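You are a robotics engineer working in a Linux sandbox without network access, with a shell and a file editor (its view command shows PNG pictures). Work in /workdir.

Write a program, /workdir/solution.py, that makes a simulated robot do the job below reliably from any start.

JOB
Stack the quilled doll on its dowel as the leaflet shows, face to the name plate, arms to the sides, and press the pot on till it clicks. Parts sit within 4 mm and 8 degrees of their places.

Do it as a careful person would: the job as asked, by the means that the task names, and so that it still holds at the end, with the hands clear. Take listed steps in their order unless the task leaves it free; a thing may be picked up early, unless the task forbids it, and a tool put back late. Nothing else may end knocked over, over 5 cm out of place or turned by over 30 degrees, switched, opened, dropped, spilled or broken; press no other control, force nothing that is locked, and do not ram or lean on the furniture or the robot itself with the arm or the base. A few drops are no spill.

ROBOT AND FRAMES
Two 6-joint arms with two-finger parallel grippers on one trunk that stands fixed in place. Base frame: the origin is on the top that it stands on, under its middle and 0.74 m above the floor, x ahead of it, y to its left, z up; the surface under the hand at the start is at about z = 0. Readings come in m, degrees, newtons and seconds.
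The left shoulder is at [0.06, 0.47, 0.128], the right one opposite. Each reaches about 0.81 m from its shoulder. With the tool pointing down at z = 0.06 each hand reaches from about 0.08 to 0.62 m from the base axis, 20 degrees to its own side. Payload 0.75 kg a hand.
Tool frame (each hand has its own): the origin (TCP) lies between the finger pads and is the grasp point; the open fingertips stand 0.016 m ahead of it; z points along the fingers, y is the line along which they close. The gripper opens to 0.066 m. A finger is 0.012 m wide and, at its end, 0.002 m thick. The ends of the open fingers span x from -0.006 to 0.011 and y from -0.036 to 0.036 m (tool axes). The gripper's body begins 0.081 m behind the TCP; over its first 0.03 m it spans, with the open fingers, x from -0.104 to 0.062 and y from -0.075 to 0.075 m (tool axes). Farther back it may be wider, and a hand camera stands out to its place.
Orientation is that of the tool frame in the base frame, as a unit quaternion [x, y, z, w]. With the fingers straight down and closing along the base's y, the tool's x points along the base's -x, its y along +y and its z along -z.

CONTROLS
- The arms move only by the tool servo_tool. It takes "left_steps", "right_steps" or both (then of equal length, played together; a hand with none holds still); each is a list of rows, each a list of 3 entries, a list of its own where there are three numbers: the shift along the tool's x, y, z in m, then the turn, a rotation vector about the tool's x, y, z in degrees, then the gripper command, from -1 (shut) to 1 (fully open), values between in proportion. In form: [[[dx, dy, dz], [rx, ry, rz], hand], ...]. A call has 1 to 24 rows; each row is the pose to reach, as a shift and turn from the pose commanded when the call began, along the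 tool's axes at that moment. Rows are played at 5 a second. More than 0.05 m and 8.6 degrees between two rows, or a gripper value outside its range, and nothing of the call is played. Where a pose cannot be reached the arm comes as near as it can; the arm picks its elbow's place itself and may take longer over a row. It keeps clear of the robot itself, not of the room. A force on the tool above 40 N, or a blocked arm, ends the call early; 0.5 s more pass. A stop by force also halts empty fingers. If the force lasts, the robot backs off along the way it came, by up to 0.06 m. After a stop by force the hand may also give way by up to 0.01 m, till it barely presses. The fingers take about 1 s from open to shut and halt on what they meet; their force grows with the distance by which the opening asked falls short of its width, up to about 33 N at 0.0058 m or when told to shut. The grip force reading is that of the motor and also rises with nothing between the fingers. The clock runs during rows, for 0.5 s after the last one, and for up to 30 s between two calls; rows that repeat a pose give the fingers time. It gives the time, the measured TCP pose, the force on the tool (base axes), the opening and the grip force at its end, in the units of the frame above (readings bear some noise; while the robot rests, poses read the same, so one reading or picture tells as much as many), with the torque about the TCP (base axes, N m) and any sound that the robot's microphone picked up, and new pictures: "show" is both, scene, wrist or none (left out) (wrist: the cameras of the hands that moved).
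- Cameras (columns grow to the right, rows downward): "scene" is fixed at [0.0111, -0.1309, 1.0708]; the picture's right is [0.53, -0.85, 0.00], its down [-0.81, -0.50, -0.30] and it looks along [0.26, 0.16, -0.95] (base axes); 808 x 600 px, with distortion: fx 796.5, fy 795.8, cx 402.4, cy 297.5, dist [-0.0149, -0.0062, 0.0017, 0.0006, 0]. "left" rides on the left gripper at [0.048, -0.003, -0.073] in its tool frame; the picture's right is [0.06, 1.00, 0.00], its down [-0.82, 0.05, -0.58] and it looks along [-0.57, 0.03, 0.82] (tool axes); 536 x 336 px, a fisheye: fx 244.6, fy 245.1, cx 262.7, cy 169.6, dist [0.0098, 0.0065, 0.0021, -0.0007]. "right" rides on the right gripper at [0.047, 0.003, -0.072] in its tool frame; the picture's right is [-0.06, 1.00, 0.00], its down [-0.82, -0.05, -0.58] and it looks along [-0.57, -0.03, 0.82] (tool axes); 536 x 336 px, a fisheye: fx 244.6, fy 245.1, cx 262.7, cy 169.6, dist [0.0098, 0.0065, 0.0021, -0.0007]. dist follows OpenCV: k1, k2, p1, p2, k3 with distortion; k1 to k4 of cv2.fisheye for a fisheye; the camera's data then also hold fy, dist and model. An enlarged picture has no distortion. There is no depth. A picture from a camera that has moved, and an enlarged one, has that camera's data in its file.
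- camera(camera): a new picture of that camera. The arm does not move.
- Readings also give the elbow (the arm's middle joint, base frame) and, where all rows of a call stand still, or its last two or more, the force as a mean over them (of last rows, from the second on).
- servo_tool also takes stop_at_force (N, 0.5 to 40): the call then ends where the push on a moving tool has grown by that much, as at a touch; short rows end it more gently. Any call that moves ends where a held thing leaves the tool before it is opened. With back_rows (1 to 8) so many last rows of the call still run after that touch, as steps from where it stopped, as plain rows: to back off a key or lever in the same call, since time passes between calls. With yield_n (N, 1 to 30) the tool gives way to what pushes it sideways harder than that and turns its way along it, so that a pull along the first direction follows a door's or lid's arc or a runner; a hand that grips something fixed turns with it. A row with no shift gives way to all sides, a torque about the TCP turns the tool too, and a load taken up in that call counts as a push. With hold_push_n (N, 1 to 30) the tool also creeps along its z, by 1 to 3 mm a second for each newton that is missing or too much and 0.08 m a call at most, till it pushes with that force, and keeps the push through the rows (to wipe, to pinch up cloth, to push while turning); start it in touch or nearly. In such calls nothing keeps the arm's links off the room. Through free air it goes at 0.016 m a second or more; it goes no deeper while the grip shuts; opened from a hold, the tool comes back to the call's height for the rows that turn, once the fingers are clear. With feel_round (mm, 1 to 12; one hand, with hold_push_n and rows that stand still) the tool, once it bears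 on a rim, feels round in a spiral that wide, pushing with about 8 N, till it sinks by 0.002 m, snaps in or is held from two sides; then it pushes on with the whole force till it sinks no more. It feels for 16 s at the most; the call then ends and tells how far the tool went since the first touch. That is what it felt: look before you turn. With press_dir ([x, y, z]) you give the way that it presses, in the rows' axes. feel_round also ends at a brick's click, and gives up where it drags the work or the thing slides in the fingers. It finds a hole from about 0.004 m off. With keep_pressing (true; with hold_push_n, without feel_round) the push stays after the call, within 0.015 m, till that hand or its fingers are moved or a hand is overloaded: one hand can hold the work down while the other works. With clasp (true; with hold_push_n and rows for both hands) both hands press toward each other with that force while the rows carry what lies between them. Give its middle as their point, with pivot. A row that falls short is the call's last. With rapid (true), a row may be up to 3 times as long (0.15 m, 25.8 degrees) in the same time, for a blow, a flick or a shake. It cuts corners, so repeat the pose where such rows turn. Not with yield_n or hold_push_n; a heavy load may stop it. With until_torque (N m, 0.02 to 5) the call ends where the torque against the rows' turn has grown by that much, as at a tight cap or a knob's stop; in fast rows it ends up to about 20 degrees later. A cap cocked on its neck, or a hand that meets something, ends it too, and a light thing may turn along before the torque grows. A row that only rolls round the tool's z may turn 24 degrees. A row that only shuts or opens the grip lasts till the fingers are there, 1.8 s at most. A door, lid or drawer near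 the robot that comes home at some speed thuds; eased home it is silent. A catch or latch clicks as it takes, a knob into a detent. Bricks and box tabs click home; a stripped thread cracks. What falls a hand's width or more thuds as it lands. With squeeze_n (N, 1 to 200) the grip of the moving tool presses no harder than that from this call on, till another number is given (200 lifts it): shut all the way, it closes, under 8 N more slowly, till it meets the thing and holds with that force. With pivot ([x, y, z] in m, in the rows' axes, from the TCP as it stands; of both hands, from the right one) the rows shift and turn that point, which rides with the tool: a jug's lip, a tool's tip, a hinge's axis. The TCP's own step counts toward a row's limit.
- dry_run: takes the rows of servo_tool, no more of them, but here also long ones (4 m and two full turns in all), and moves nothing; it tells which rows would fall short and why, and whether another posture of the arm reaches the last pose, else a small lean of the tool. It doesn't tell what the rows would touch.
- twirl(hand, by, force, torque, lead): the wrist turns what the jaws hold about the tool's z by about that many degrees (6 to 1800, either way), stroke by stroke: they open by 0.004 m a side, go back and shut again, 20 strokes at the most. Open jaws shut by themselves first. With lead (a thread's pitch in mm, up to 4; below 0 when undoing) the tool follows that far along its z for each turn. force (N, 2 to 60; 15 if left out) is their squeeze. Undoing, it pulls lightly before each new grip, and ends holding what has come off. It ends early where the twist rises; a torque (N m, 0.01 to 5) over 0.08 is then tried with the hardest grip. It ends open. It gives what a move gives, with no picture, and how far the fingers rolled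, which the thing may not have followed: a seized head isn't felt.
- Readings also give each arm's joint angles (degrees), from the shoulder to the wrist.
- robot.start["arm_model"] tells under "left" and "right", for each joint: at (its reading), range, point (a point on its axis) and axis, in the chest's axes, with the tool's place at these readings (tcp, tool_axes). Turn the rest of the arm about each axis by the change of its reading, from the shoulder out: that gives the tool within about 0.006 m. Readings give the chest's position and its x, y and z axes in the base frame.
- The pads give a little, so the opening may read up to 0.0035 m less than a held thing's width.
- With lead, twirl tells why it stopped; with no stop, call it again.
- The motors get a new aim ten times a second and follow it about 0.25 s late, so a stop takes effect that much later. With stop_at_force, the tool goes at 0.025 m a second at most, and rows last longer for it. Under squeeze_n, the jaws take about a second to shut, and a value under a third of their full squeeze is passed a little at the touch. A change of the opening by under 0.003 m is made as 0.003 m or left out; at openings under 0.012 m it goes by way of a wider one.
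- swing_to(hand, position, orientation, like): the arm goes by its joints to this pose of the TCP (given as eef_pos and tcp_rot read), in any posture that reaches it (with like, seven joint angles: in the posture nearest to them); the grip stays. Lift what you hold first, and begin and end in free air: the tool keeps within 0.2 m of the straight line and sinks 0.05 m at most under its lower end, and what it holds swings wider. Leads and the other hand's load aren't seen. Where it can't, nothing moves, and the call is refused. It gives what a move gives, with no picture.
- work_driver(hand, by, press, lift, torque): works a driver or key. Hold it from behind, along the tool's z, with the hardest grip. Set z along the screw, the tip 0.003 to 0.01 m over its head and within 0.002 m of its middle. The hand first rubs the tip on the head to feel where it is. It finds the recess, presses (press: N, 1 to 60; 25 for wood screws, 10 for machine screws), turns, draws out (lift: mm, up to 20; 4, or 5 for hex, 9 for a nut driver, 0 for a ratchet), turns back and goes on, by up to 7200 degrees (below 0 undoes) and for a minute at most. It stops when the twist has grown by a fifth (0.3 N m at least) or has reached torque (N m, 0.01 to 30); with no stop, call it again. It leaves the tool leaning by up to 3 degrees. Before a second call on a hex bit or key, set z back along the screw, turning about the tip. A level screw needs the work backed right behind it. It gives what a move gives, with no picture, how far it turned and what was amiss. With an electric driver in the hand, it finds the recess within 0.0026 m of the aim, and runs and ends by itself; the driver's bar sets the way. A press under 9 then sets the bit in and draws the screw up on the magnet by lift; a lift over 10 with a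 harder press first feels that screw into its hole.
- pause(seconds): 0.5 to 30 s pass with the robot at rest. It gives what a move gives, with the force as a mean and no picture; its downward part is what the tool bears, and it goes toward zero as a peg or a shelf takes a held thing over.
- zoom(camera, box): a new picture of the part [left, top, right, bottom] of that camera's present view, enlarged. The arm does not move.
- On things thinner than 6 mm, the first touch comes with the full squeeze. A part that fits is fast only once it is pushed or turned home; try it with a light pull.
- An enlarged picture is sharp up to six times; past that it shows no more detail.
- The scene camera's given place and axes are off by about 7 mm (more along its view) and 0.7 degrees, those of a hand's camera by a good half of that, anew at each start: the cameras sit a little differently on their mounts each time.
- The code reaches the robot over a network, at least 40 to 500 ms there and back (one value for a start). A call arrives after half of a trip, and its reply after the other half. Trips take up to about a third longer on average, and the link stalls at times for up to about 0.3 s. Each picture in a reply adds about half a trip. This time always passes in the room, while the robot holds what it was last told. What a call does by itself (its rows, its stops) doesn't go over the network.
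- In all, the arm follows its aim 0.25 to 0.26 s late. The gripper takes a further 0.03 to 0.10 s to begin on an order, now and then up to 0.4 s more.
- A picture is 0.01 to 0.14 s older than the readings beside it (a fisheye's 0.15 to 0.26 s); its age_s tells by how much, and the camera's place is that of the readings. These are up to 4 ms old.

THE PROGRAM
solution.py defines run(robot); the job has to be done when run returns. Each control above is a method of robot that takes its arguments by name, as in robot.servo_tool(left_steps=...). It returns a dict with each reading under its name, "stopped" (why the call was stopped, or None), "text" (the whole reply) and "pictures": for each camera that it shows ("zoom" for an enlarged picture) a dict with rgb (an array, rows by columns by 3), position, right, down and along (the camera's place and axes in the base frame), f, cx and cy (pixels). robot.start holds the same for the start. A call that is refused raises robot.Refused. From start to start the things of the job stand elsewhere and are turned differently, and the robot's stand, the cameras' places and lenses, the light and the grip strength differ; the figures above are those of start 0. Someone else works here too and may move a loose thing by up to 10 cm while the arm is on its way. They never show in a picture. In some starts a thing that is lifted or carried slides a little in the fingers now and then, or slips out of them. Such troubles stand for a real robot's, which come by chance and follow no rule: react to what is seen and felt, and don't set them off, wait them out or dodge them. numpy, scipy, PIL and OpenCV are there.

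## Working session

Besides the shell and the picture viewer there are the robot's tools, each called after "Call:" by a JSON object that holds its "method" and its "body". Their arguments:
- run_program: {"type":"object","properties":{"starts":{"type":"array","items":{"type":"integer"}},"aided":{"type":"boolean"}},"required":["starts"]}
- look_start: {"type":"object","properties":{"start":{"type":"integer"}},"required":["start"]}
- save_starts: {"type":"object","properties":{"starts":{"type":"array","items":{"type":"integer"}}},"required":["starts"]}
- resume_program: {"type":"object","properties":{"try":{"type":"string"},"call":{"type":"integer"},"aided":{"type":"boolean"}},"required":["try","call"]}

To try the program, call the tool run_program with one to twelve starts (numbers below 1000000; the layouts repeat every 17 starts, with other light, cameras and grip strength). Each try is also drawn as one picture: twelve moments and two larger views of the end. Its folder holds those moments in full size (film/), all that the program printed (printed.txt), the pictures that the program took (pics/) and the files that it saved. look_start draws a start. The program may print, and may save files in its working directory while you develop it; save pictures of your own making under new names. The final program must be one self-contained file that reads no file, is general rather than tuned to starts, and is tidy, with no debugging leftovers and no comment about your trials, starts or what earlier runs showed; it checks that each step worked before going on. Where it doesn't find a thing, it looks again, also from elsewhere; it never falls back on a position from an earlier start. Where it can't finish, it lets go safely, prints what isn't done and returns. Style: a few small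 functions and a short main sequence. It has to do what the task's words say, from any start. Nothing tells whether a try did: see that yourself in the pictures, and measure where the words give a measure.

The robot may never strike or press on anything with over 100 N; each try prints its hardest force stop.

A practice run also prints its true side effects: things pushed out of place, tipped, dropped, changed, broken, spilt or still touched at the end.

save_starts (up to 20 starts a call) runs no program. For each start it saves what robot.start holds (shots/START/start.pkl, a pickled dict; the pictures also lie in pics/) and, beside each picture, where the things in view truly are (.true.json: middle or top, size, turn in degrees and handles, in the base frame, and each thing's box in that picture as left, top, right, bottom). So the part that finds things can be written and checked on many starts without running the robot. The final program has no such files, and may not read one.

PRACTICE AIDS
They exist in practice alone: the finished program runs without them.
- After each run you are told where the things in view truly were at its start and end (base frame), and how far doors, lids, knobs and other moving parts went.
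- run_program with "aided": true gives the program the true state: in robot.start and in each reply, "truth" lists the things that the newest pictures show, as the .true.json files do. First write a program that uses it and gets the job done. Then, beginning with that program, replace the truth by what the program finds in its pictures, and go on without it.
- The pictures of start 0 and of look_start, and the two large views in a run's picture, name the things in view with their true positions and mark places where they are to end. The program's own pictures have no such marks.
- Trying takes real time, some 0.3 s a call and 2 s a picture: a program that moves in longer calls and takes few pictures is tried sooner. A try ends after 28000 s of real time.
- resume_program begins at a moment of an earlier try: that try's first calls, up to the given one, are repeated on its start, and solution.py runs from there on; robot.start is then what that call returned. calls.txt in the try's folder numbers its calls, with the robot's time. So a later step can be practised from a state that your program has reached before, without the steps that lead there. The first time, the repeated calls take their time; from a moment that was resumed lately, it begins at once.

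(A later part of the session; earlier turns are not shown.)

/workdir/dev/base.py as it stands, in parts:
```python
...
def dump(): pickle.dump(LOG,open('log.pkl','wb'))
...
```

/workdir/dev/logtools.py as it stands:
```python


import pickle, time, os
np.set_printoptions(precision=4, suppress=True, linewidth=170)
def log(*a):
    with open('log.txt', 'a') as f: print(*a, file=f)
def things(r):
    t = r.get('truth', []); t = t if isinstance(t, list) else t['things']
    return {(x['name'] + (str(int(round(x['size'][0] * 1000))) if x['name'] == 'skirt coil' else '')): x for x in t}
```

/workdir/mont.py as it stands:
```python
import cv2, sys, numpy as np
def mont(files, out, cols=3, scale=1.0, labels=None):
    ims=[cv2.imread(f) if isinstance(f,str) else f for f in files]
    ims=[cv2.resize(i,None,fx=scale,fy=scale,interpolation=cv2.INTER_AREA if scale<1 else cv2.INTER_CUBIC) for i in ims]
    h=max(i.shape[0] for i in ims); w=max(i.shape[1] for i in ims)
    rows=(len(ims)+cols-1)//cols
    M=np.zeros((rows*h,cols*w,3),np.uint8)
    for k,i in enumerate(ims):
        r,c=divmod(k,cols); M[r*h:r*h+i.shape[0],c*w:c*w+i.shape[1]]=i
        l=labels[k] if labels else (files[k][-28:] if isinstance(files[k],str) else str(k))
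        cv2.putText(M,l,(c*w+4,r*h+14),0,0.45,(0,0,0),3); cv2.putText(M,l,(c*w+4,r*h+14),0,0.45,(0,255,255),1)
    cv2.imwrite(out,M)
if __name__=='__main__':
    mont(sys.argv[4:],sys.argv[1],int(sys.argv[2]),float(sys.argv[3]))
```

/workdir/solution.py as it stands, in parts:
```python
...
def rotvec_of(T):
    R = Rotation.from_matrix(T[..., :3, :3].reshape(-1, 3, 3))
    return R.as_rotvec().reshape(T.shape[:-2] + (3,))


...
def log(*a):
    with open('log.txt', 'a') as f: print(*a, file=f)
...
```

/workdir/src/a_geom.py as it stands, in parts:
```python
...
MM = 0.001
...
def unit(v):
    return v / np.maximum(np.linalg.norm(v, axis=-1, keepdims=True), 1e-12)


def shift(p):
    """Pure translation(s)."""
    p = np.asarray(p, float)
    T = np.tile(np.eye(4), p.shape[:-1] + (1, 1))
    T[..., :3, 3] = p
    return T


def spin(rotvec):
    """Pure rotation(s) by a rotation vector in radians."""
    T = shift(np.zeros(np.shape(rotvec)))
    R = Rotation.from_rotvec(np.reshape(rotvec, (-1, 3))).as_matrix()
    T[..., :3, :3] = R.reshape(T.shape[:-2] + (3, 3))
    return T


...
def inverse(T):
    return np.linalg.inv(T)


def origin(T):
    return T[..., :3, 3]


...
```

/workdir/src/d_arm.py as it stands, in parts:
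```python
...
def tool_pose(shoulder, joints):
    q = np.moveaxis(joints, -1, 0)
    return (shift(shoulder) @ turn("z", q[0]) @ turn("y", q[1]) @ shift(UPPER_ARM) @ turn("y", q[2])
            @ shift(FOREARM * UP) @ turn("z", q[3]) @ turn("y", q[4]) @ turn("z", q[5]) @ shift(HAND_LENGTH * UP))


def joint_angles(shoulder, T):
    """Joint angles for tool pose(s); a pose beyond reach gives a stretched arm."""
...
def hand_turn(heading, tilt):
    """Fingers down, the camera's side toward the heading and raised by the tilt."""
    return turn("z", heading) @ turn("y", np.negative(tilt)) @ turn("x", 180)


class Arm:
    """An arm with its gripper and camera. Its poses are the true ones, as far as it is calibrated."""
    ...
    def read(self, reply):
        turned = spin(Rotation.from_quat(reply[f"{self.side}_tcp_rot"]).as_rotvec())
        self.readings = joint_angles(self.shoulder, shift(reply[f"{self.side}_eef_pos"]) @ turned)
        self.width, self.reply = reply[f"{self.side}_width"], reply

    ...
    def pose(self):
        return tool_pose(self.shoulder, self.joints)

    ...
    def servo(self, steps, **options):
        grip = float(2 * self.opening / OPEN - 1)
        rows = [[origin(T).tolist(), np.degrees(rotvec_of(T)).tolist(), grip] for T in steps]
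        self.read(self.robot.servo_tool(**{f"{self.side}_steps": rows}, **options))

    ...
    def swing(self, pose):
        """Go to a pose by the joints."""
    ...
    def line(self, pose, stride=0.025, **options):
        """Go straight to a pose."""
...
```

```bash
cd /workdir && cat runs/008_start6/log.txt runs/008_start6/calls.txt | cut -c1-600; cat runs/008_start12/log.txt; ls runs/008_start6 runs/008_start6/film; python - <<'EOF'
import pickle,numpy as np
for s in(4,10,0):
    d=pickle.load(open(f'/workdir/shots/{s}/start.pkl','rb')); print(d['arm_model']['left'] if s==4 else '', d['left_eef_pos'], d['chest axes'])
EOF
```

```text
left play [0.1797 0.7997 0.2289 0.1623 0.191  0.3067]
1 1.1 s servo_tool
2 2.2 s servo_tool
3 4.5 s servo_tool
left play [0.0068 0.6181 0.6657 0.215  0.     0.0032]
right play [0.0696 0.3615 0.504  0.0719 0.1697 0.1617]
left [-31.  -4.  93.  -6. 104. -26.] [4.1 1.7 2.6 1.8 3.3] [0.28 0.57 0.35 0.25 0.09 0.28] 17.2
left [-23. -28. 116. -29.  96. -84.] [3.3 2.1 2.1 3.  2.2] [0.52 0.54 0.07 0.17 0.61 0.37] 26.3
left [ -13.  -22.  113.  -26.   65. -129.] [6.3 1.5 2.7 2.  2.1] [0.12 0.29 0.57 0.27 0.02 0.24] 35.4
left [-32.   7.  78. -24.  91. -99.] [7.1 1.6 2.4 4.  2.5] [0.31 0.55 0.47 0.1  0.15 0.45] 44.1
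left [ -58.    7.   83.  -19.   67. -138.] [2.1 5.4 1.3 3.2 3.3] [0.2  0.8  0.25 0.15 0.22 0.38] 51.9
left [-50.  -1. 100. -39.  90. -77.] [4.1 1.8 2.2 2.3 0.4] [0.1  0.57 0.17 0.25 0.25 0.03] 60.9
left [-68.  -3.  93.   8. 103.  35.] [1.2 3.9 3.8 2.1 1.6] [0.37 0.42 0.43 0.02 0.22 0.38] 73.3
left [-71. -15. 109.  30.  87.  89.] [3.6 1.8 2.  3.1 1.6] [0.44 0.44 0.36 0.06 0.08 0.58] 82.7
right [ 31.  -3.  94.   7. 103.  27.] [3.5 1.6 1.2 1.9 1.1] [0.18 0.42 0.68 0.05 0.01 0.31] 97.2
right [ 24. -28. 117.  30.  96.  86.] [5.  1.2 1.3 1.4 1.2] [0.31 0.33 0.57 0.07 0.03 0.52] 106.3
right [ 13. -22. 115.  26.  65. 130.] [2.3 1.7 1.2 0.7 1.4] [0.3  0.27 0.91 0.2  0.   0.13] 115.4
right [ 32.   8.  79.  25.  91. 100.] [4.2 1.4 1.2 1.  1. ] [0.34 0.8  0.07 0.13 0.41 0.52] 124.3
right [ 58.   7.  85.  19.  67. 140.] [1.9 2.1 1.3 1.  2.2] [0.36 0.61 0.41 0.   0.23 0.71] 132.1
right [ 49.  -0. 101.  39.  90.  76.] [4.2 1.1 2.2 1.1 2.1] [0.23 0.54 0.37 0.07 0.25 0.38] 141.0
right [ 68.  -3.  92.  -9. 103. -36.] [1.5 0.8 2.3 2.2 2.5] [0.27 0.41 0.5  0.   0.16 0.36] 153.2
right [ 72. -17. 112. -30.  86. -88.] [3.2 1.  1.  1.5 0.9] [0.17 0.31 0.59 0.26 0.08 0.33] 162.2
runs/008_start6:
calls.txt
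film
film.png
log.txt
pics
printed.txt
solution.py

runs/008_start6/film:
00_0s.png
01_0s.png
02_0s.png
03_0s.png
04_0s.png
05_0s.png
06_5s.png
07_5s.png
08_5s.png
09_5s.png
10_5s.png
11_5s.png
{'at': [63.71, 37.43, 0.0, 36.26, 0.08, 107.71, 63.16], 'range': [[-175.0, 175.0], [-104.0, 70.0], [0.0, 0.0], [2.0, 178.0], [-175.0, 175.0], [-105.0, 126.0], [-175.0, 175.0]], 'point': [[0.06, 0.47, -0.048], [0.06, 0.47, 0.0], [0.06, 0.47, 0.0], [0.1617, 0.2641, 0.2021], [0.2467, 0.092, 0.2583], [0.2892, 0.006, 0.2863], [0.288, 0.0082, 0.1816]], 'axis': [[0.0, 0.0, -1.0], [0.8966, 0.4429, 0.0], [0.0, 0.0, 0.0], [0.8966, 0.4429, 0.0], [-0.4251, 0.8605, -0.2809], [0.8967, 0.4426, -0.0014], [0.012, -0.0213, 0.9997]], 'slides': [False, False, False, False, False, False, False], 'tcp': [0.2869, 0.0102, 0.0867], 'tool_axes': [[-0.9999, 0.0091, 0.0114], [0.0093, 0.9997, 0.0211], [-0.0112, 0.0212, -0.9997]]} [0.2869, 0.0106, 0.2148] [[1.0, 0.0004, 0.0], [-0.0004, 1.0, 0.0], [0.0, 0.0, 1.0]]
 [0.2874, 0.0098, 0.2147] [[1.0, 0.0004, 0.0], [-0.0004, 1.0, 0.0], [0.0, 0.0, 1.0]]
 [0.3427, 0.0832, 0.2155] [[1.0, 0.0004, 0.0], [-0.0004, 1.0, 0.0], [0.0, 0.0, 1.0]]
```

View /workdir/runs/008_start6/film.png

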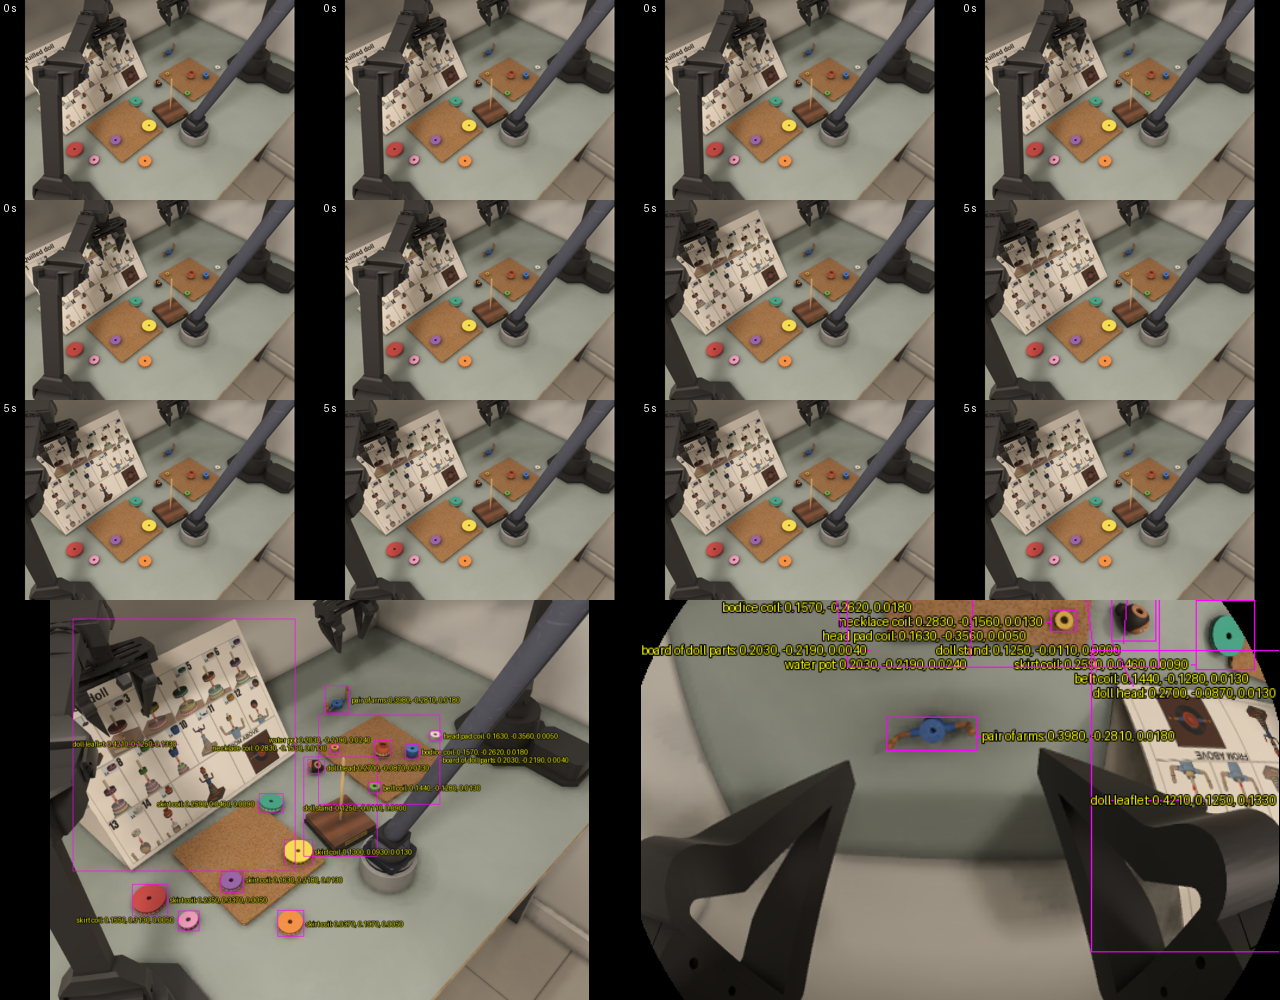

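```bash
cd /workdir && cat > dev/e6.py <<'EOF'
def run(robot):
    a=Arm(robot,'right'); rec=[]
    for P in (shift([0.25,-0.2,0.24])@hand_turn(100,29),shift([0.25,-0.35,0.1])@hand_turn(180,0)):
        a.swing(shift([0.25,-0.3,0.24])@hand_turn(140,10))
        a.read(robot.swing_to(hand='right',position=origin(P).tolist(),orientation=Rotation.from_matrix(P[:3,:3]).as_quat().tolist()))
        c=joint_angles(a.shoulder,P)
        seq=[(0.1,1)]*16+[(-0.1,1)]*22+[(0.1,1)]*16+[(-2,1),(2,1)]*3+[(-2,6),(2,6)]*3+[(-10,6),(10,6)]*2
        for d,n in seq:
            T=tool_pose(a.shoulder,np.linspace(c,c+d,n+1)); a.servo(inverse(T[0])@T[1:]); c=c+d
            rec.append(np.r_[c,a.readings,np.array(a.reply['right_joint angles'])[[0,1,3,4,5,6]],a.reply['time_s'],a.reply['right_wrist_force'],a.reply['right_moment']])
    pickle.dump(np.array(rec),open('rec.pkl','wb'))
EOF
cat src/a_geom.py src/b_models.py src/c_vision.py src/d_arm.py dev/logtools.py dev/e6.py > solution.py; python -c "import matplotlib; print(matplotlib.__version__)"
```

```text
Traceback (most recent call last):
  File "<string>", line 1, in <module>
    import matplotlib; print(matplotlib.__version__)
    ^^^^^^^^^^^^^^^^^
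ModuleNotFoundError: No module named 'matplotlib'
```

Call:
{"method": "run_program", "body": {"starts": [12], "aided": true}}

```text
start 12: the program ran to its end; ended at 138 s after 144 calls; force stops 0; side effects: none; picture: runs/009_start12/film.png
truly, at the start (base frame, m): doll stand middle [0.187, -0.045, 0.09], turned -93.0 degrees; skirt coil middle [0.06, 0.168, 0.005], turned -118.0 degrees; skirt coil middle [0.131, 0.067, 0.01], turned 40.0 degrees; skirt coil middle [0.258, 0.318, 0.005], turned -13.0 degrees; skirt coil middle [0.062, 0.278, 0.005], turned 123.0 degrees; skirt coil middle [0.308, -0.069, 0.005], turned -57.0 degrees; skirt coil middle [0.302, 0.119, 0.013], turned 22.0 degrees; belt coil middle [0.209, -0.165, 0.013], turned 109.0 degrees; bodice coil middle [0.329, -0.13, 0.018], turned -83.0 degrees; pair of arms middle [0.345, -0.318, 0.022], turned 144.0 degrees; necklace coil middle [0.129, -0.353, 0.005], turned -57.0 degrees; doll head middle [0.35, -0.001, 0.013], turned 84.0 degrees; head pad coil middle [0.443, -0.158, 0.005], turned -84.0 degrees; water pot middle [0.24, -0.21, 0.024], turned -90.0 degrees; doll leaflet middle [0.493, 0.114, 0.133], turned -90.0 degrees; board of skirt coils middle [0.259, 0.141, 0.004], turned -94.0 degrees
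truly, at the end (base frame, m): doll stand middle [0.187, -0.045, 0.09], turned -93.0 degrees; skirt coil middle [0.06, 0.168, 0.005], turned -118.0 degrees; skirt coil middle [0.131, 0.067, 0.01], turned 40.0 degrees; skirt coil middle [0.258, 0.318, 0.005], turned -13.0 degrees; skirt coil middle [0.062, 0.278, 0.005], turned 123.0 degrees; skirt coil middle [0.308, -0.069, 0.005], turned -57.0 degrees; skirt coil middle [0.302, 0.119, 0.013], turned 22.0 degrees; belt coil middle [0.209, -0.165, 0.013], turned 109.0 degrees; bodice coil middle [0.329, -0.13, 0.018], turned -83.0 degrees; pair of arms middle [0.345, -0.318, 0.022], turned 144.0 degrees; necklace coil middle [0.129, -0.353, 0.005], turned -57.0 degrees; doll head middle [0.35, -0.001, 0.013], turned 84.0 degrees; head pad coil middle [0.443, -0.158, 0.005], turned -84.0 degrees; water pot middle [0.24, -0.21, 0.024], turned -90.0 degrees; board of doll parts middle [0.24, -0.21, 0.004], turned -90.0 degrees; doll leaflet middle [0.493, 0.114, 0.133], turned -90.0 degrees
```

```bash
cd /workdir && python - <<'EOF'
import pickle,numpy as np,cv2
from mont import mont
np.set_printoptions(precision=2,suppress=True,linewidth=170)
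R=pickle.load(open('runs/009_start12/rec.pkl','rb')); ims=[]
for r in (R[:70],R[70:]):
    for j in range(6):
        im=np.full((300,260,3),255,np.uint8); c0=r[0,j]
        for v in np.arange(-1,2.6,0.5): cv2.line(im,(0,int(210-v*80)),(260,int(210-v*80)),(220,220,220),1)
        for k,col in((j,(0,0,0)),(6+j,(0,0,255)),(12+j,(255,0,0))):
            for i in range(54): cv2.circle(im,(5+int(i*4.6),int(210-(r[i,k]-c0)*80)),1,col,-1)
        ims.append(im)
    print(r[54:,:6]-r[54:,6:12])
mont(ims,'v/a.png',6,1)
EOF
```

```text
[[-0.85 -0.49 -1.54  0.29  0.01 -1.15]
 [-0.51  0.47 -0.52  0.78  0.61 -0.4 ]
 [-0.41 -0.44 -1.86  0.03  0.01 -0.44]
 [ 0.01  0.4  -0.28  0.63  0.15 -0.24]
 [-0.34 -0.47 -1.78 -0.03  0.19 -0.49]
 [ 0.52  0.06 -0.5   0.35  0.24  0.73]
 [-0.38 -1.07 -1.11  0.15 -0.08 -0.48]
 [ 0.23  0.   -0.26  0.4   0.02  0.08]
 [-0.35 -1.   -0.96  0.32 -0.05 -0.36]
 [ 0.1  -0.09 -0.11  0.54  0.05 -0.08]
 [-0.63 -0.73 -1.35  0.38  0.21 -0.73]
 [ 0.15  0.12 -0.16  0.64  0.02 -0.1 ]
 [-0.89 -1.   -1.04  0.66 -0.11 -1.26]
 [ 0.32  0.11 -0.13  0.52  0.21  0.3 ]
 [-0.29 -1.23 -1.6  -0.36  0.2  -0.08]
 [ 0.24  0.43 -0.71  0.29  0.28  0.51]]
[[-0.25 -1.32 -1.19 -0.04  0.46 -0.22]
 [ 0.61 -0.03 -0.06  0.06  0.51  0.57]
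 [-0.09 -1.44 -0.81  0.06  0.15 -0.1 ]
 [ 0.71 -0.32  0.08  0.24  0.27  0.48]
 [ 0.22 -1.15 -0.65 -0.3  -0.38  0.37]
 [ 0.7  -0.06  0.21  0.38  0.07  0.63]
 [-0.24 -0.66 -1.21 -0.02  0.08 -0.1 ]
 [ 0.22 -0.08 -0.25  0.15  0.28  0.15]
 [-0.13 -0.98 -0.92 -0.16 -0.08  0.07]
 [ 0.3  -0.11 -0.32  0.16  0.37  0.45]
 [-0.36 -0.7  -1.18 -0.06  0.25 -0.44]
 [ 0.57 -0.17 -0.18  0.06  0.35  0.64]
 [-0.33 -0.59 -1.05 -0.23 -0.65 -0.15]
 [ 0.02  0.12 -0.44  0.2   0.36 -0.19]
 [ 0.43 -0.88 -0.98 -0.46 -0.36  0.67]
 [ 0.69 -0.02 -0.37  0.18  0.33  0.94]]
```

View /workdir/v/a.png

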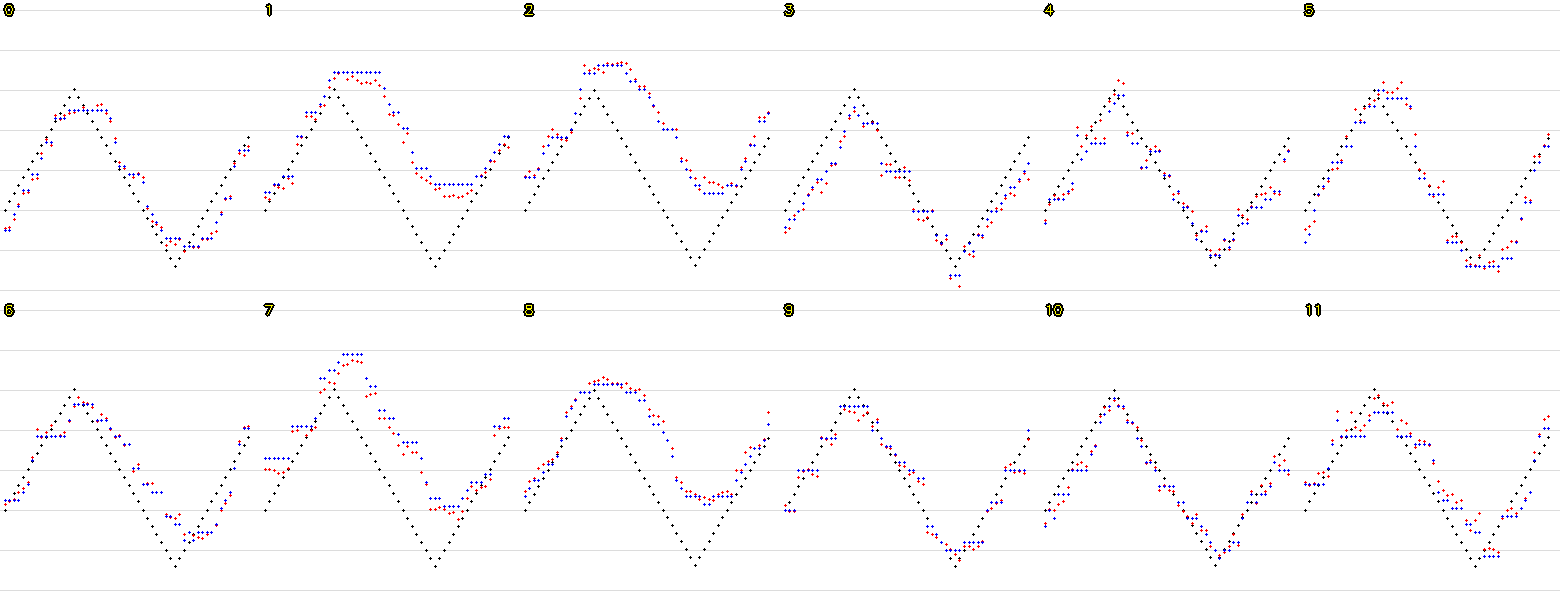

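```bash
cd /workdir && python - <<'EOF'
import pickle,numpy as np,cv2
exec(open('solution.py').read())
np.set_printoptions(precision=2,suppress=True,linewidth=190)
sh=np.array([0.06,-0.47,0.128])
def jac(q):
    T=tool_pose(sh,q); D=tool_pose(sh,q+np.eye(6)*1e-3); return np.c_[origin(D)-origin(T),rotvec_of(D@inverse(T))]/np.radians(1e-3)
R=pickle.load(open('runs/009_start12/rec.pkl','rb'))
for r in R[70:110]:
    print((r[:6]-r[6:12]),-jac(r[6:12])@r[19:25],(origin(tool_pose(sh,r[6:12]))-origin(tool_pose(sh,r[:6])))*1000)
L=pickle.load(open('runs/007_start0/log.pkl','rb')); rec=dict(L)['rec']; q0=None
for c,R0,p,Rm,t,k,f in rec[-24:]:
    A=shift(c);A[:3,:3]=R0;B=shift(p);B[:3,:3]=Rm; qc,q=joint_angles(sh,A),joint_angles(sh,B)
    if q0 is not None: print(k,(qc-q)[:3],(q-q0)[:3])
    q0=q
EOF
```

```text
[-0.07 -0.5  -0.23 -0.06  0.17 -0.34] [-0.27  0.36  2.91 -0.48  1.57 -0.14] [-1.1  -0.17 -3.04]
[-0.01 -0.41 -0.26  0.12  0.09 -0.2 ] [0.16 0.49 2.56 0.31 1.23 0.09] [-0.99 -1.04 -2.79]
[ 0.07 -0.29 -0.2   0.22  0.21 -0.13] [0.13 0.59 1.76 0.27 0.81 0.09] [ 0.02 -1.11 -2.04]
[ 0.08 -0.16 -0.21 -0.11  0.23 -0.16] [0.02 0.63 1.22 0.11 0.41 0.03] [-0.48 -0.27 -1.6 ]
[ 0.13 -0.06 -0.17 -0.08  0.3  -0.07] [0.37 0.72 1.52 0.46 0.51 0.11] [ 0.14 -0.22 -1.07]
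[ 0.15 -0.01 -0.1  -0.01  0.22  0.08] [0.2  0.84 1.58 0.33 0.25 0.14] [ 0.45 -0.37 -0.54]
[-0.05 -0.38 -0.04  0.16  0.09 -0.27] [0.23 0.63 0.68 0.28 0.04 0.11] [ 0.07 -0.32 -1.62]
[-0.31 -0.29 -0.01  0.28  0.13 -0.54] [0.32 0.52 1.83 0.36 0.86 0.1 ] [-0.01  0.34 -1.2 ]
[-0.1  -0.25 -0.1  -0.11  0.21 -0.11] [-0.19  0.84  1.69 -0.26  0.48 -0.11] [-0.39  0.61 -1.4 ]
[-0.07 -0.03 -0.32  0.02  0.36 -0.09] [-0.11  0.78  1.35 -0.13  0.24  0.01] [-0.67 -0.22 -1.6 ]
[-0.06  0.01 -0.29  0.19  0.27 -0.22] [0.15 0.67 1.77 0.22 0.79 0.08] [-0.45 -0.75 -1.3 ]
[ 0.18  0.07 -0.28  0.16  0.3   0.07] [0.09 0.72 1.2  0.24 0.16 0.12] [ 0.18 -1.27 -1.02]
[ 0.27 -0.26 -0.27 -0.09  0.04  0.21] [ 0.02  0.54  0.57  0.08  0.02 -0.  ] [-0.99 -1.48 -2.14]
[ 0.33 -0.2  -0.17  0.04  0.01  0.25] [ 0.09  0.38  0.66  0.    0.29 -0.08] [-0.16 -1.69 -1.46]
[ 0.3  -0.19 -0.18  0.16  0.15  0.22] [0.11 0.79 1.23 0.25 0.04 0.15] [ 0.37 -1.7  -1.5 ]
[ 0.2  -0.09 -0.11  0.28  0.13  0.11] [0.31 0.67 1.22 0.41 0.32 0.13] [ 0.7  -1.5  -0.84]
[-0.01 -0.3  -0.22  0.28  0.1  -0.03] [0.03 0.39 0.73 0.03 0.   0.01] [-0.53 -1.4  -2.1 ]
[-0.04 -0.5  -0.35  0.11  0.03 -0.03] [-0.15  0.09 -0.71 -0.17 -0.57 -0.1 ] [-1.86 -1.49 -3.36]
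[-0.13 -0.61 -0.43 -0.02  0.08 -0.1 ] [-0.36  0.02  0.   -0.39 -0.14 -0.1 ] [-2.59 -1.08 -4.14]
[-0.19 -0.76 -0.48  0.06  0.01 -0.24] [ 0.07 -0.43 -0.6   0.08 -0.13  0.05] [-3.12 -1.47 -4.92]
[-0.11 -0.86 -0.58 -0.13 -0.03 -0.01] [-0.16 -0.42  0.22 -0.28  0.42 -0.11] [-3.95 -1.65 -5.7 ]
[-0.29 -0.95 -0.63  0.09  0.03 -0.22] [-0.16 -0.91 -1.56 -0.25 -0.27 -0.08] [-4.07 -1.72 -6.3 ]
[-0.34 -0.62 -0.78  0.02  0.22 -0.29] [-0.14 -0.67 -0.46 -0.32  0.15 -0.12] [-4.29 -1.39 -5.8 ]
[-0.31 -0.74 -0.82 -0.07  0.08 -0.26] [-0.3  -0.71 -0.52 -0.55  0.24 -0.19] [-5.01 -1.66 -6.4 ]
[-0.31 -0.86 -0.9  -0.09  0.07 -0.18] [-0.11 -0.76 -1.32 -0.24 -0.32 -0.07] [-5.53 -1.92 -7.22]
[-0.43 -0.64 -1.   -0.05  0.26 -0.37] [-0.25 -0.7  -0.04 -0.41  0.45 -0.12] [-5.55 -1.47 -6.94]
[-0.41 -0.74 -1.03 -0.15  0.09 -0.46] [-0.39 -1.12 -1.75 -0.57 -0.13 -0.17] [-6.36 -1.72 -7.47]
[-0.52 -0.73 -0.95 -0.14  0.05 -0.51] [-0.24 -1.07 -1.06 -0.38  0.04 -0.08] [-6.28 -1.17 -7.1 ]
[-0.29 -0.76 -0.98 -0.26 -0.04 -0.38] [-0.01 -0.94 -2.23 -0.31 -0.82 -0.19] [-6.38 -1.81 -7.34]
[-0.46 -0.71 -1.07 -0.26  0.05 -0.26] [-0.18 -1.08 -1.03 -0.44  0.23 -0.19] [-6.89 -1.34 -7.59]
[-0.31 -0.7  -1.1  -0.32  0.02 -0.24] [-0.25 -1.29 -1.53 -0.48 -0.07 -0.17] [-6.9  -1.77 -7.74]
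[-0.43 -0.89 -0.96  0.18 -0.02 -0.28] [-0.23 -1.23 -1.87 -0.12 -0.34  0.11] [-5.8 -2.4 -7.9]
[-0.53 -0.92 -0.97  0.11 -0.03 -0.39] [-0.19 -1.29 -1.89 -0.22 -0.16 -0.01] [-6.2  -1.92 -8.07]
[-0.51 -1.02 -0.7   0.04 -0.25 -0.39] [-0.34 -0.95 -1.02 -0.49  0.16 -0.13] [-5.6  -1.34 -7.24]
[-0.62 -0.87 -0.74  0.   -0.14 -0.52] [-0.3  -1.05 -1.37 -0.44  0.04 -0.12] [-5.69 -0.75 -6.92]
[-0.45 -0.82 -0.74 -0.06 -0.24 -0.37] [-0.35 -1.11 -0.85 -0.49  0.21 -0.15] [-5.69 -1.25 -6.71]
[-0.51 -0.61 -0.84 -0.11 -0.14 -0.34] [-0.19 -1.13 -0.9  -0.36  0.2  -0.13] [-5.98 -0.95 -6.4 ]
[-0.6  -0.71 -0.9  -0.14 -0.19 -0.57] [-0.19 -1.07 -1.65 -0.45 -0.22 -0.17] [-6.66 -0.85 -7.1 ]
[-0.55 -0.64 -0.73  0.03 -0.03 -0.55] [-0.26 -0.74 -0.55 -0.4   0.12 -0.12] [-4.98 -0.65 -6.  ]
[-0.2  -0.51 -0.65 -0.05  0.03 -0.01] [-0.18 -0.57 -0.37 -0.21  0.3  -0.09] [-3.79 -1.25 -5.11]
0 [ 0.2  -0.4  -1.04] [ 1.2   0.23 -0.22]
0 [-0.35 -0.38 -1.25] [ 0.05 -0.03 -0.44]
0 [-0.36 -0.83 -0.5 ] [-0.08  0.06 -0.07]
0 [ 0.14 -0.4  -0.46] [-0.06 -0.02  0.05]
0 [ 0.49 -0.56 -0.28] [ 0.37 -0.04  0.14]
0 [ 0.59 -0.3  -0.35] [0.08 0.39 0.07]
0 [ 0.46 -0.4  -0.98] [ 0.41  0.7  -0.31]
0 [ 0.4  -0.55 -1.21] [ 0.5  -0.04 -0.05]
0 [-0.24 -0.52 -0.52] [-0.06  0.07 -0.15]
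0 [-0.25 -0.85 -0.95] [-0.14 -0.1   0.07]
0 [-0.31 -1.2  -0.16] [-0.56 -0.25  0.45]
0 [-0.13 -0.42 -1.05] [-0.09 -0.    0.07]
0 [ 0.17 -0.38 -1.05] [ 0.01  0.04 -0.68]
0 [ 0.05 -0.14 -1.22] [-0.05  0.08 -0.3 ]
0 [ 0.53 -0.14 -0.19] [ 0.09  0.22 -0.1 ]
0 [ 0.5  -0.44 -0.14] [0.04 0.04 0.59]
0 [ 0.07 -0.81 -0.78] [ 0.03 -0.02  0.02]
0 [ 0.37 -0.71 -1.2 ] [ 0.03  0.01 -0.65]
0 [-0.09 -1.07 -0.09] [-0.01  0.07  0.11]
0 [-0.35 -0.42 -0.7 ] [-0.32 -0.04  0.07]
0 [-0.14 -0.69 -1.18] [-0.05 -0.    0.02]
0 [ 0.08 -0.78 -0.7 ] [ 0.   -0.   -0.02]
0 [-0.2  -1.17 -0.75] [-0.08  0.02 -0.06]
```

```bash
cd /workdir && cat > dev/e6.py <<'EOF'
def run(robot):
    a=Arm(robot,'right'); out={}
    P=shift([0.3,-0.40,0.26])@hand_turn(150,20)
    a.swing(P)
    for name,d,n,rep,kw,N in [('0.3',0.3,1,0,{},30),('1',1,1,0,{},30),('4',4,1,0,{},30),('4rep',4,1,3,{},30),('4in8',4,8,0,{},30),('4stop',4,1,0,{'stop_at_force':35},30),('12',12,1,0,{},12)]:
        a.read(robot.swing_to(hand='right',position=origin(P).tolist(),orientation=Rotation.from_matrix(P[:3,:3]).as_quat().tolist()))
        u=unit(np.array([0,1,-1.])); c=origin(P).copy(); rec=[]
        for k in range(N+7):
            s=(12 if k==0 else d if k<=N else 0)*MM*u; c=c+s
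            a.servo([shift(P[:3,:3].T@s*min(i,n)/n) for i in range(1,n+1+rep)],**kw)
            if k: rec.append(np.r_[(origin(a.pose)-c)*1000,np.degrees(rotvec_of(a.pose@inverse(P))),a.reply['time_s']])
        out[name]=np.array(rec)
    pickle.dump(out,open('rec.pkl','wb'))
EOF
cat src/a_geom.py src/b_models.py src/c_vision.py src/d_arm.py dev/logtools.py dev/e6.py > solution.py
```

```text
(no output)
```

Call:
{"method": "run_program", "body": {"starts": [13], "aided": true}}

```text
start 13: the program ran to its end; ended at 351 s after 249 calls; force stops 0; side effects: none; picture: runs/010_start13/film.png
truly, at the start (base frame, m): doll stand middle [0.264, -0.066, 0.09], turned -82.0 degrees; skirt coil middle [0.192, 0.282, 0.005], turned -4.0 degrees; skirt coil middle [0.225, 0.062, 0.013], turned -90.0 degrees; skirt coil middle [0.324, 0.261, 0.005], turned 151.0 degrees; skirt coil middle [0.077, 0.1, 0.005], turned -131.0 degrees; skirt coil middle [0.285, 0.175, 0.013], turned 71.0 degrees; skirt coil middle [0.226, 0.179, 0.013], turned 35.0 degrees; belt coil middle [0.256, -0.182, 0.013], turned -150.0 degrees; bodice coil middle [0.282, -0.419, 0.01], turned -161.0 degrees; pair of arms middle [0.389, -0.257, 0.026], turned -176.0 degrees; necklace coil middle [0.192, -0.428, 0.005], turned -31.0 degrees; doll head middle [0.352, -0.313, 0.021], turned -169.0 degrees; head pad coil middle [0.335, -0.199, 0.013], turned 166.0 degrees; water pot middle [0.29, -0.26, 0.024], turned -90.0 degrees; board of skirt coils middle [0.29, 0.11, 0.004], turned -90.0 degrees; doll leaflet middle [0.537, 0.037, 0.133], turned -89.0 degrees
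truly, at the end (base frame, m): doll stand middle [0.264, -0.066, 0.09], turned -82.0 degrees; skirt coil middle [0.192, 0.282, 0.005], turned -4.0 degrees; skirt coil middle [0.225, 0.062, 0.013], turned -90.0 degrees; skirt coil middle [0.324, 0.261, 0.005], turned 151.0 degrees; skirt coil middle [0.077, 0.1, 0.005], turned -131.0 degrees; skirt coil middle [0.285, 0.175, 0.013], turned 71.0 degrees; skirt coil middle [0.226, 0.179, 0.013], turned 35.0 degrees; belt coil middle [0.256, -0.182, 0.013], turned -150.0 degrees; bodice coil middle [0.282, -0.419, 0.01], turned -161.0 degrees; pair of arms middle [0.389, -0.257, 0.026], turned -176.0 degrees; necklace coil middle [0.192, -0.428, 0.005], turned -31.0 degrees; doll head middle [0.352, -0.313, 0.021], turned -169.0 degrees; head pad coil middle [0.335, -0.199, 0.013], turned 166.0 degrees; water pot middle [0.29, -0.26, 0.024], turned -90.0 degrees; board of doll parts middle [0.29, -0.26, 0.004], turned -90.0 degrees; board of skirt coils middle [0.29, 0.11, 0.004], turned -90.0 degrees
```

```bash
cd /workdir && python - <<'EOF'
import pickle,numpy as np,cv2
from mont import mont
np.set_printoptions(precision=2,suppress=True,linewidth=170)
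R=pickle.load(open('runs/010_start13/rec.pkl','rb')); ims=[]
for off,sc in((0,25),(3,100)):
  for k,r in R.items():
    im=np.full((260,220,3),255,np.uint8)
    for v in range(-8,8): cv2.line(im,(0,int(110-v*25)),(260,int(110-v*25)),(220,220,220) if v else (0,0,0),1)
    for j,col in enumerate(((0,0,255),(0,160,0),(255,0,0))):
        cv2.polylines(im,[np.int32(np.c_[5+np.arange(len(r))*5.8,110-r[:,j+off]*sc])],False,col,1)
    ims.append(im)
    if off: print(k,np.diff(r[:-6],axis=0).std(0))
mont(ims,'v/a.png',7,1,list(R)*2)
EOF
```

```text
0.3 [0.2  0.31 0.22 0.06 0.06 0.04 0.07]
1 [0.28 0.54 0.39 0.06 0.07 0.06 0.05]
4 [0.53 0.44 0.5  0.05 0.07 0.03 0.07]
4rep [0.35 0.44 0.49 0.06 0.07 0.08 0.05]
4in8 [0.36 0.48 0.72 0.07 0.09 0.04 0.05]
4stop [0.53 0.46 0.44 0.06 0.07 0.07 0.05]
12 [0.25 0.39 0.81 0.01 0.14 0.03 0.04]
```

View /workdir/v/a.png

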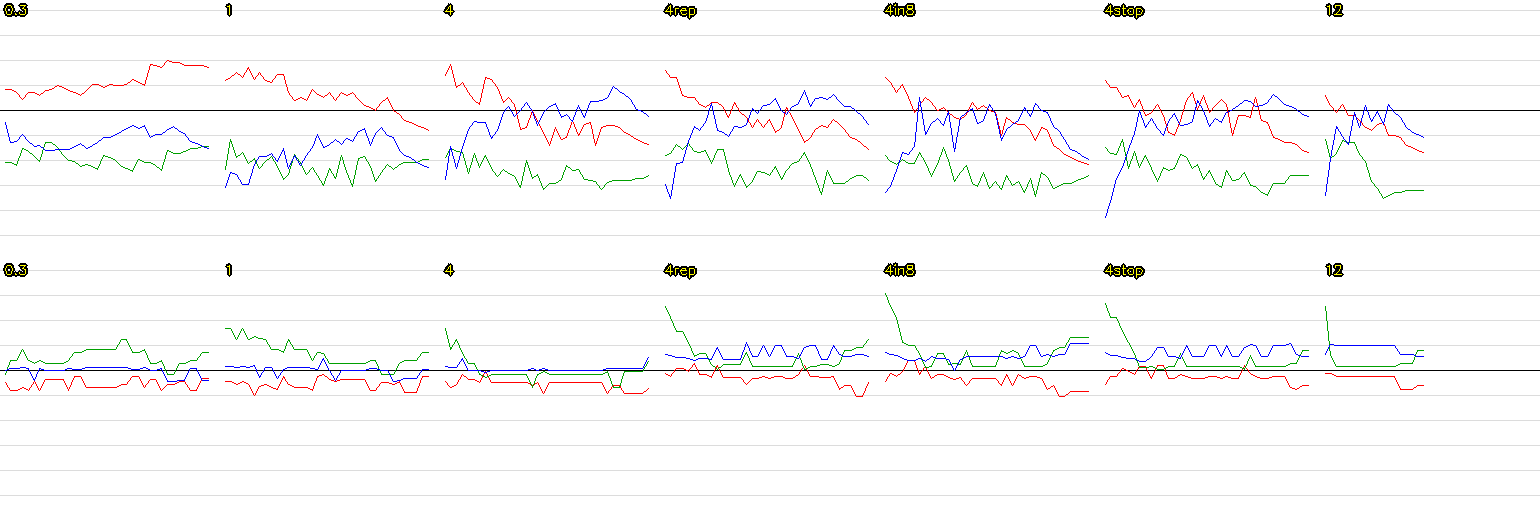

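```bash
cd /workdir && cat > dev/e6.py <<'EOF'
def run(robot):
    a=Arm(robot,'right'); out={}
    P=shift([0.3,-0.40,0.26])@hand_turn(150,20)
    a.swing(P); u=unit(np.array([0,1,-1.]))
    for name,d,w in [('1',1,0),('4',4,0),('1+.01',1,0.01),('1+.2',1,0.2),('4+1',4,1)]:
        a.read(robot.swing_to(hand='right',position=origin(P).tolist(),orientation=Rotation.from_matrix(P[:3,:3]).as_quat().tolist()))
        C=P; rec=[]
        for k in range(37):
            D=shift((12 if k==0 else d if k<=30 else 0)*MM*u)@C@spin(np.radians(w)*unit(np.array([0.3,-1,1.]))*(k<=30))
            a.servo([inverse(C)@D]); C=D
            if k: rec.append(np.r_[(origin(a.pose)-origin(C))*1000,np.degrees(rotvec_of(a.pose@inverse(C))),a.reply['time_s']])
        out[name]=np.array(rec)
    pickle.dump(out,open('rec.pkl','wb'))
EOF
cat src/a_geom.py src/b_models.py src/c_vision.py src/d_arm.py dev/logtools.py dev/e6.py > solution.py
```

```text
(no output)
```

Call:
{"method": "run_program", "body": {"starts": [12,13], "aided": true}}

```text
start 12: the program ran to its end; ended at 154 s after 191 calls; force stops 0; side effects: none; picture: runs/011_start12/film.png
truly, at the start (base frame, m): doll stand middle [0.187, -0.045, 0.09], turned -93.0 degrees; skirt coil middle [0.06, 0.168, 0.005], turned -118.0 degrees; skirt coil middle [0.131, 0.067, 0.01], turned 40.0 degrees; skirt coil middle [0.258, 0.318, 0.005], turned -13.0 degrees; skirt coil middle [0.062, 0.278, 0.005], turned 123.0 degrees; skirt coil middle [0.308, -0.069, 0.005], turned -57.0 degrees; skirt coil middle [0.302, 0.119, 0.013], turned 22.0 degrees; belt coil middle [0.209, -0.165, 0.013], turned 109.0 degrees; bodice coil middle [0.329, -0.13, 0.018], turned -83.0 degrees; pair of arms middle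 [0.345, -0.318, 0.022], turned 144.0 degrees; necklace coil middle [0.129, -0.353, 0.005], turned -57.0 degrees; doll head middle [0.35, -0.001, 0.013], turned 84.0 degrees; head pad coil middle [0.443, -0.158, 0.005], turned -84.0 degrees; water pot middle [0.24, -0.21, 0.024], turned -90.0 degrees; doll leaflet middle [0.493, 0.114, 0.133], turned -90.0 degrees; board of skirt coils middle [0.259, 0.141, 0.004], turned -94.0 degrees
truly, at the end (base frame, m): doll stand middle [0.187, -0.045, 0.09], turned -93.0 degrees; skirt coil middle [0.06, 0.168, 0.005], turned -118.0 degrees; skirt coil middle [0.131, 0.067, 0.01], turned 40.0 degrees; skirt coil middle [0.258, 0.318, 0.005], turned -13.0 degrees; skirt coil middle [0.062, 0.278, 0.005], turned 123.0 degrees; skirt coil middle [0.308, -0.069, 0.005], turned -57.0 degrees; skirt coil middle [0.302, 0.119, 0.013], turned 22.0 degrees; belt coil middle [0.209, -0.165, 0.013], turned 109.0 degrees; bodice coil middle [0.329, -0.13, 0.018], turned -83.0 degrees; pair of arms middle [0.345, -0.318, 0.022], turned 144.0 degrees; necklace coil middle [0.129, -0.353, 0.005], turned -57.0 degrees; doll head middle [0.35, -0.001, 0.013], turned 84.0 degrees; head pad coil middle [0.443, -0.158, 0.005], turned -84.0 degrees; water pot middle [0.24, -0.21, 0.024], turned -90.0 degrees; board of doll parts middle [0.24, -0.21, 0.004], turned -90.0 degrees; doll leaflet middle [0.493, 0.114, 0.133], turned -90.0 degrees

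start 13: the program ran to its end; ended at 212 s after 191 calls; force stops 0; side effects: none; picture: runs/011_start13/film.png
truly, at the start (base frame, m): doll stand middle [0.264, -0.066, 0.09], turned -82.0 degrees; skirt coil middle [0.192, 0.282, 0.005], turned -4.0 degrees; skirt coil middle [0.225, 0.062, 0.013], turned -90.0 degrees; skirt coil middle [0.324, 0.261, 0.005], turned 151.0 degrees; skirt coil middle [0.077, 0.1, 0.005], turned -131.0 degrees; skirt coil middle [0.285, 0.175, 0.013], turned 71.0 degrees; skirt coil middle [0.226, 0.179, 0.013], turned 35.0 degrees; belt coil middle [0.256, -0.182, 0.013], turned -150.0 degrees; bodice coil middle [0.282, -0.419, 0.01], turned -161.0 degrees; pair of arms middle [0.389, -0.257, 0.026], turned -176.0 degrees; necklace coil middle [0.192, -0.428, 0.005], turned -31.0 degrees; doll head middle [0.352, -0.313, 0.021], turned -169.0 degrees; head pad coil middle [0.335, -0.199, 0.013], turned 166.0 degrees; water pot middle [0.29, -0.26, 0.024], turned -90.0 degrees; board of skirt coils middle [0.29, 0.11, 0.004], turned -90.0 degrees; doll leaflet middle [0.537, 0.037, 0.133], turned -89.0 degrees
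truly, at the end (base frame, m): doll stand middle [0.264, -0.066, 0.09], turned -82.0 degrees; skirt coil middle [0.192, 0.282, 0.005], turned -4.0 degrees; skirt coil middle [0.225, 0.062, 0.013], turned -90.0 degrees; skirt coil middle [0.324, 0.261, 0.005], turned 151.0 degrees; skirt coil middle [0.077, 0.1, 0.005], turned -131.0 degrees; skirt coil middle [0.285, 0.175, 0.013], turned 71.0 degrees; skirt coil middle [0.226, 0.179, 0.013], turned 35.0 degrees; belt coil middle [0.256, -0.182, 0.013], turned -150.0 degrees; bodice coil middle [0.282, -0.419, 0.01], turned -161.0 degrees; pair of arms middle [0.389, -0.257, 0.026], turned -176.0 degrees; necklace coil middle [0.192, -0.428, 0.005], turned -31.0 degrees; doll head middle [0.352, -0.313, 0.021], turned -169.0 degrees; head pad coil middle [0.335, -0.199, 0.013], turned 166.0 degrees; water pot middle [0.29, -0.26, 0.024], turned -90.0 degrees; board of doll parts middle [0.29, -0.26, 0.004], turned -90.0 degrees; board of skirt coils middle [0.29, 0.11, 0.004], turned -90.0 degrees
```

```bash
cd /workdir && python - <<'EOF'
import pickle,numpy as np,cv2
from mont import mont
np.set_printoptions(precision=2,suppress=True,linewidth=170)
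ims=[]
for s in(12,13):
 R=pickle.load(open(f'runs/011_start{s}/rec.pkl','rb'))
 for off,sc in((0,20),(3,80)):
  for k,r in R.items():
    im=np.full((180,220,3),255,np.uint8)
    for v in range(-8,8): cv2.line(im,(0,int(80-v*20)),(260,int(80-v*20)),(220,220,220) if v else (0,0,0),1)
    for j,col in enumerate(((0,0,255),(0,160,0),(255,0,0))):
        cv2.polylines(im,[np.int32(np.c_[5+np.arange(len(r))*5.8,80-r[:,j+off]*sc])],False,col,1)
    ims.append(im)
    if off: print(s,k,np.diff(r[:-6],axis=0).std(0))
mont(ims,'v/a.png',5,1,list(R)*4)
EOF
```

```text
12 1 [0.3  0.66 0.49 0.06 0.11 0.05 0.04]
12 4 [0.42 0.55 0.7  0.05 0.07 0.07 0.05]
12 1+.01 [0.31 0.46 0.55 0.07 0.07 0.11 0.03]
12 1+.2 [0.39 0.47 0.54 0.22 0.16 0.19 0.06]
12 4+1 [0.56 0.49 0.73 0.18 0.17 0.14 0.04]
13 1 [0.19 0.52 0.47 0.04 0.06 0.07 0.06]
13 4 [0.4  0.48 0.61 0.06 0.09 0.06 0.06]
13 1+.01 [0.28 0.46 0.29 0.05 0.08 0.08 0.06]
13 1+.2 [0.49 0.48 0.5  0.15 0.1  0.21 0.06]
13 4+1 [0.33 0.59 0.71 0.2  0.15 0.13 0.06]
```

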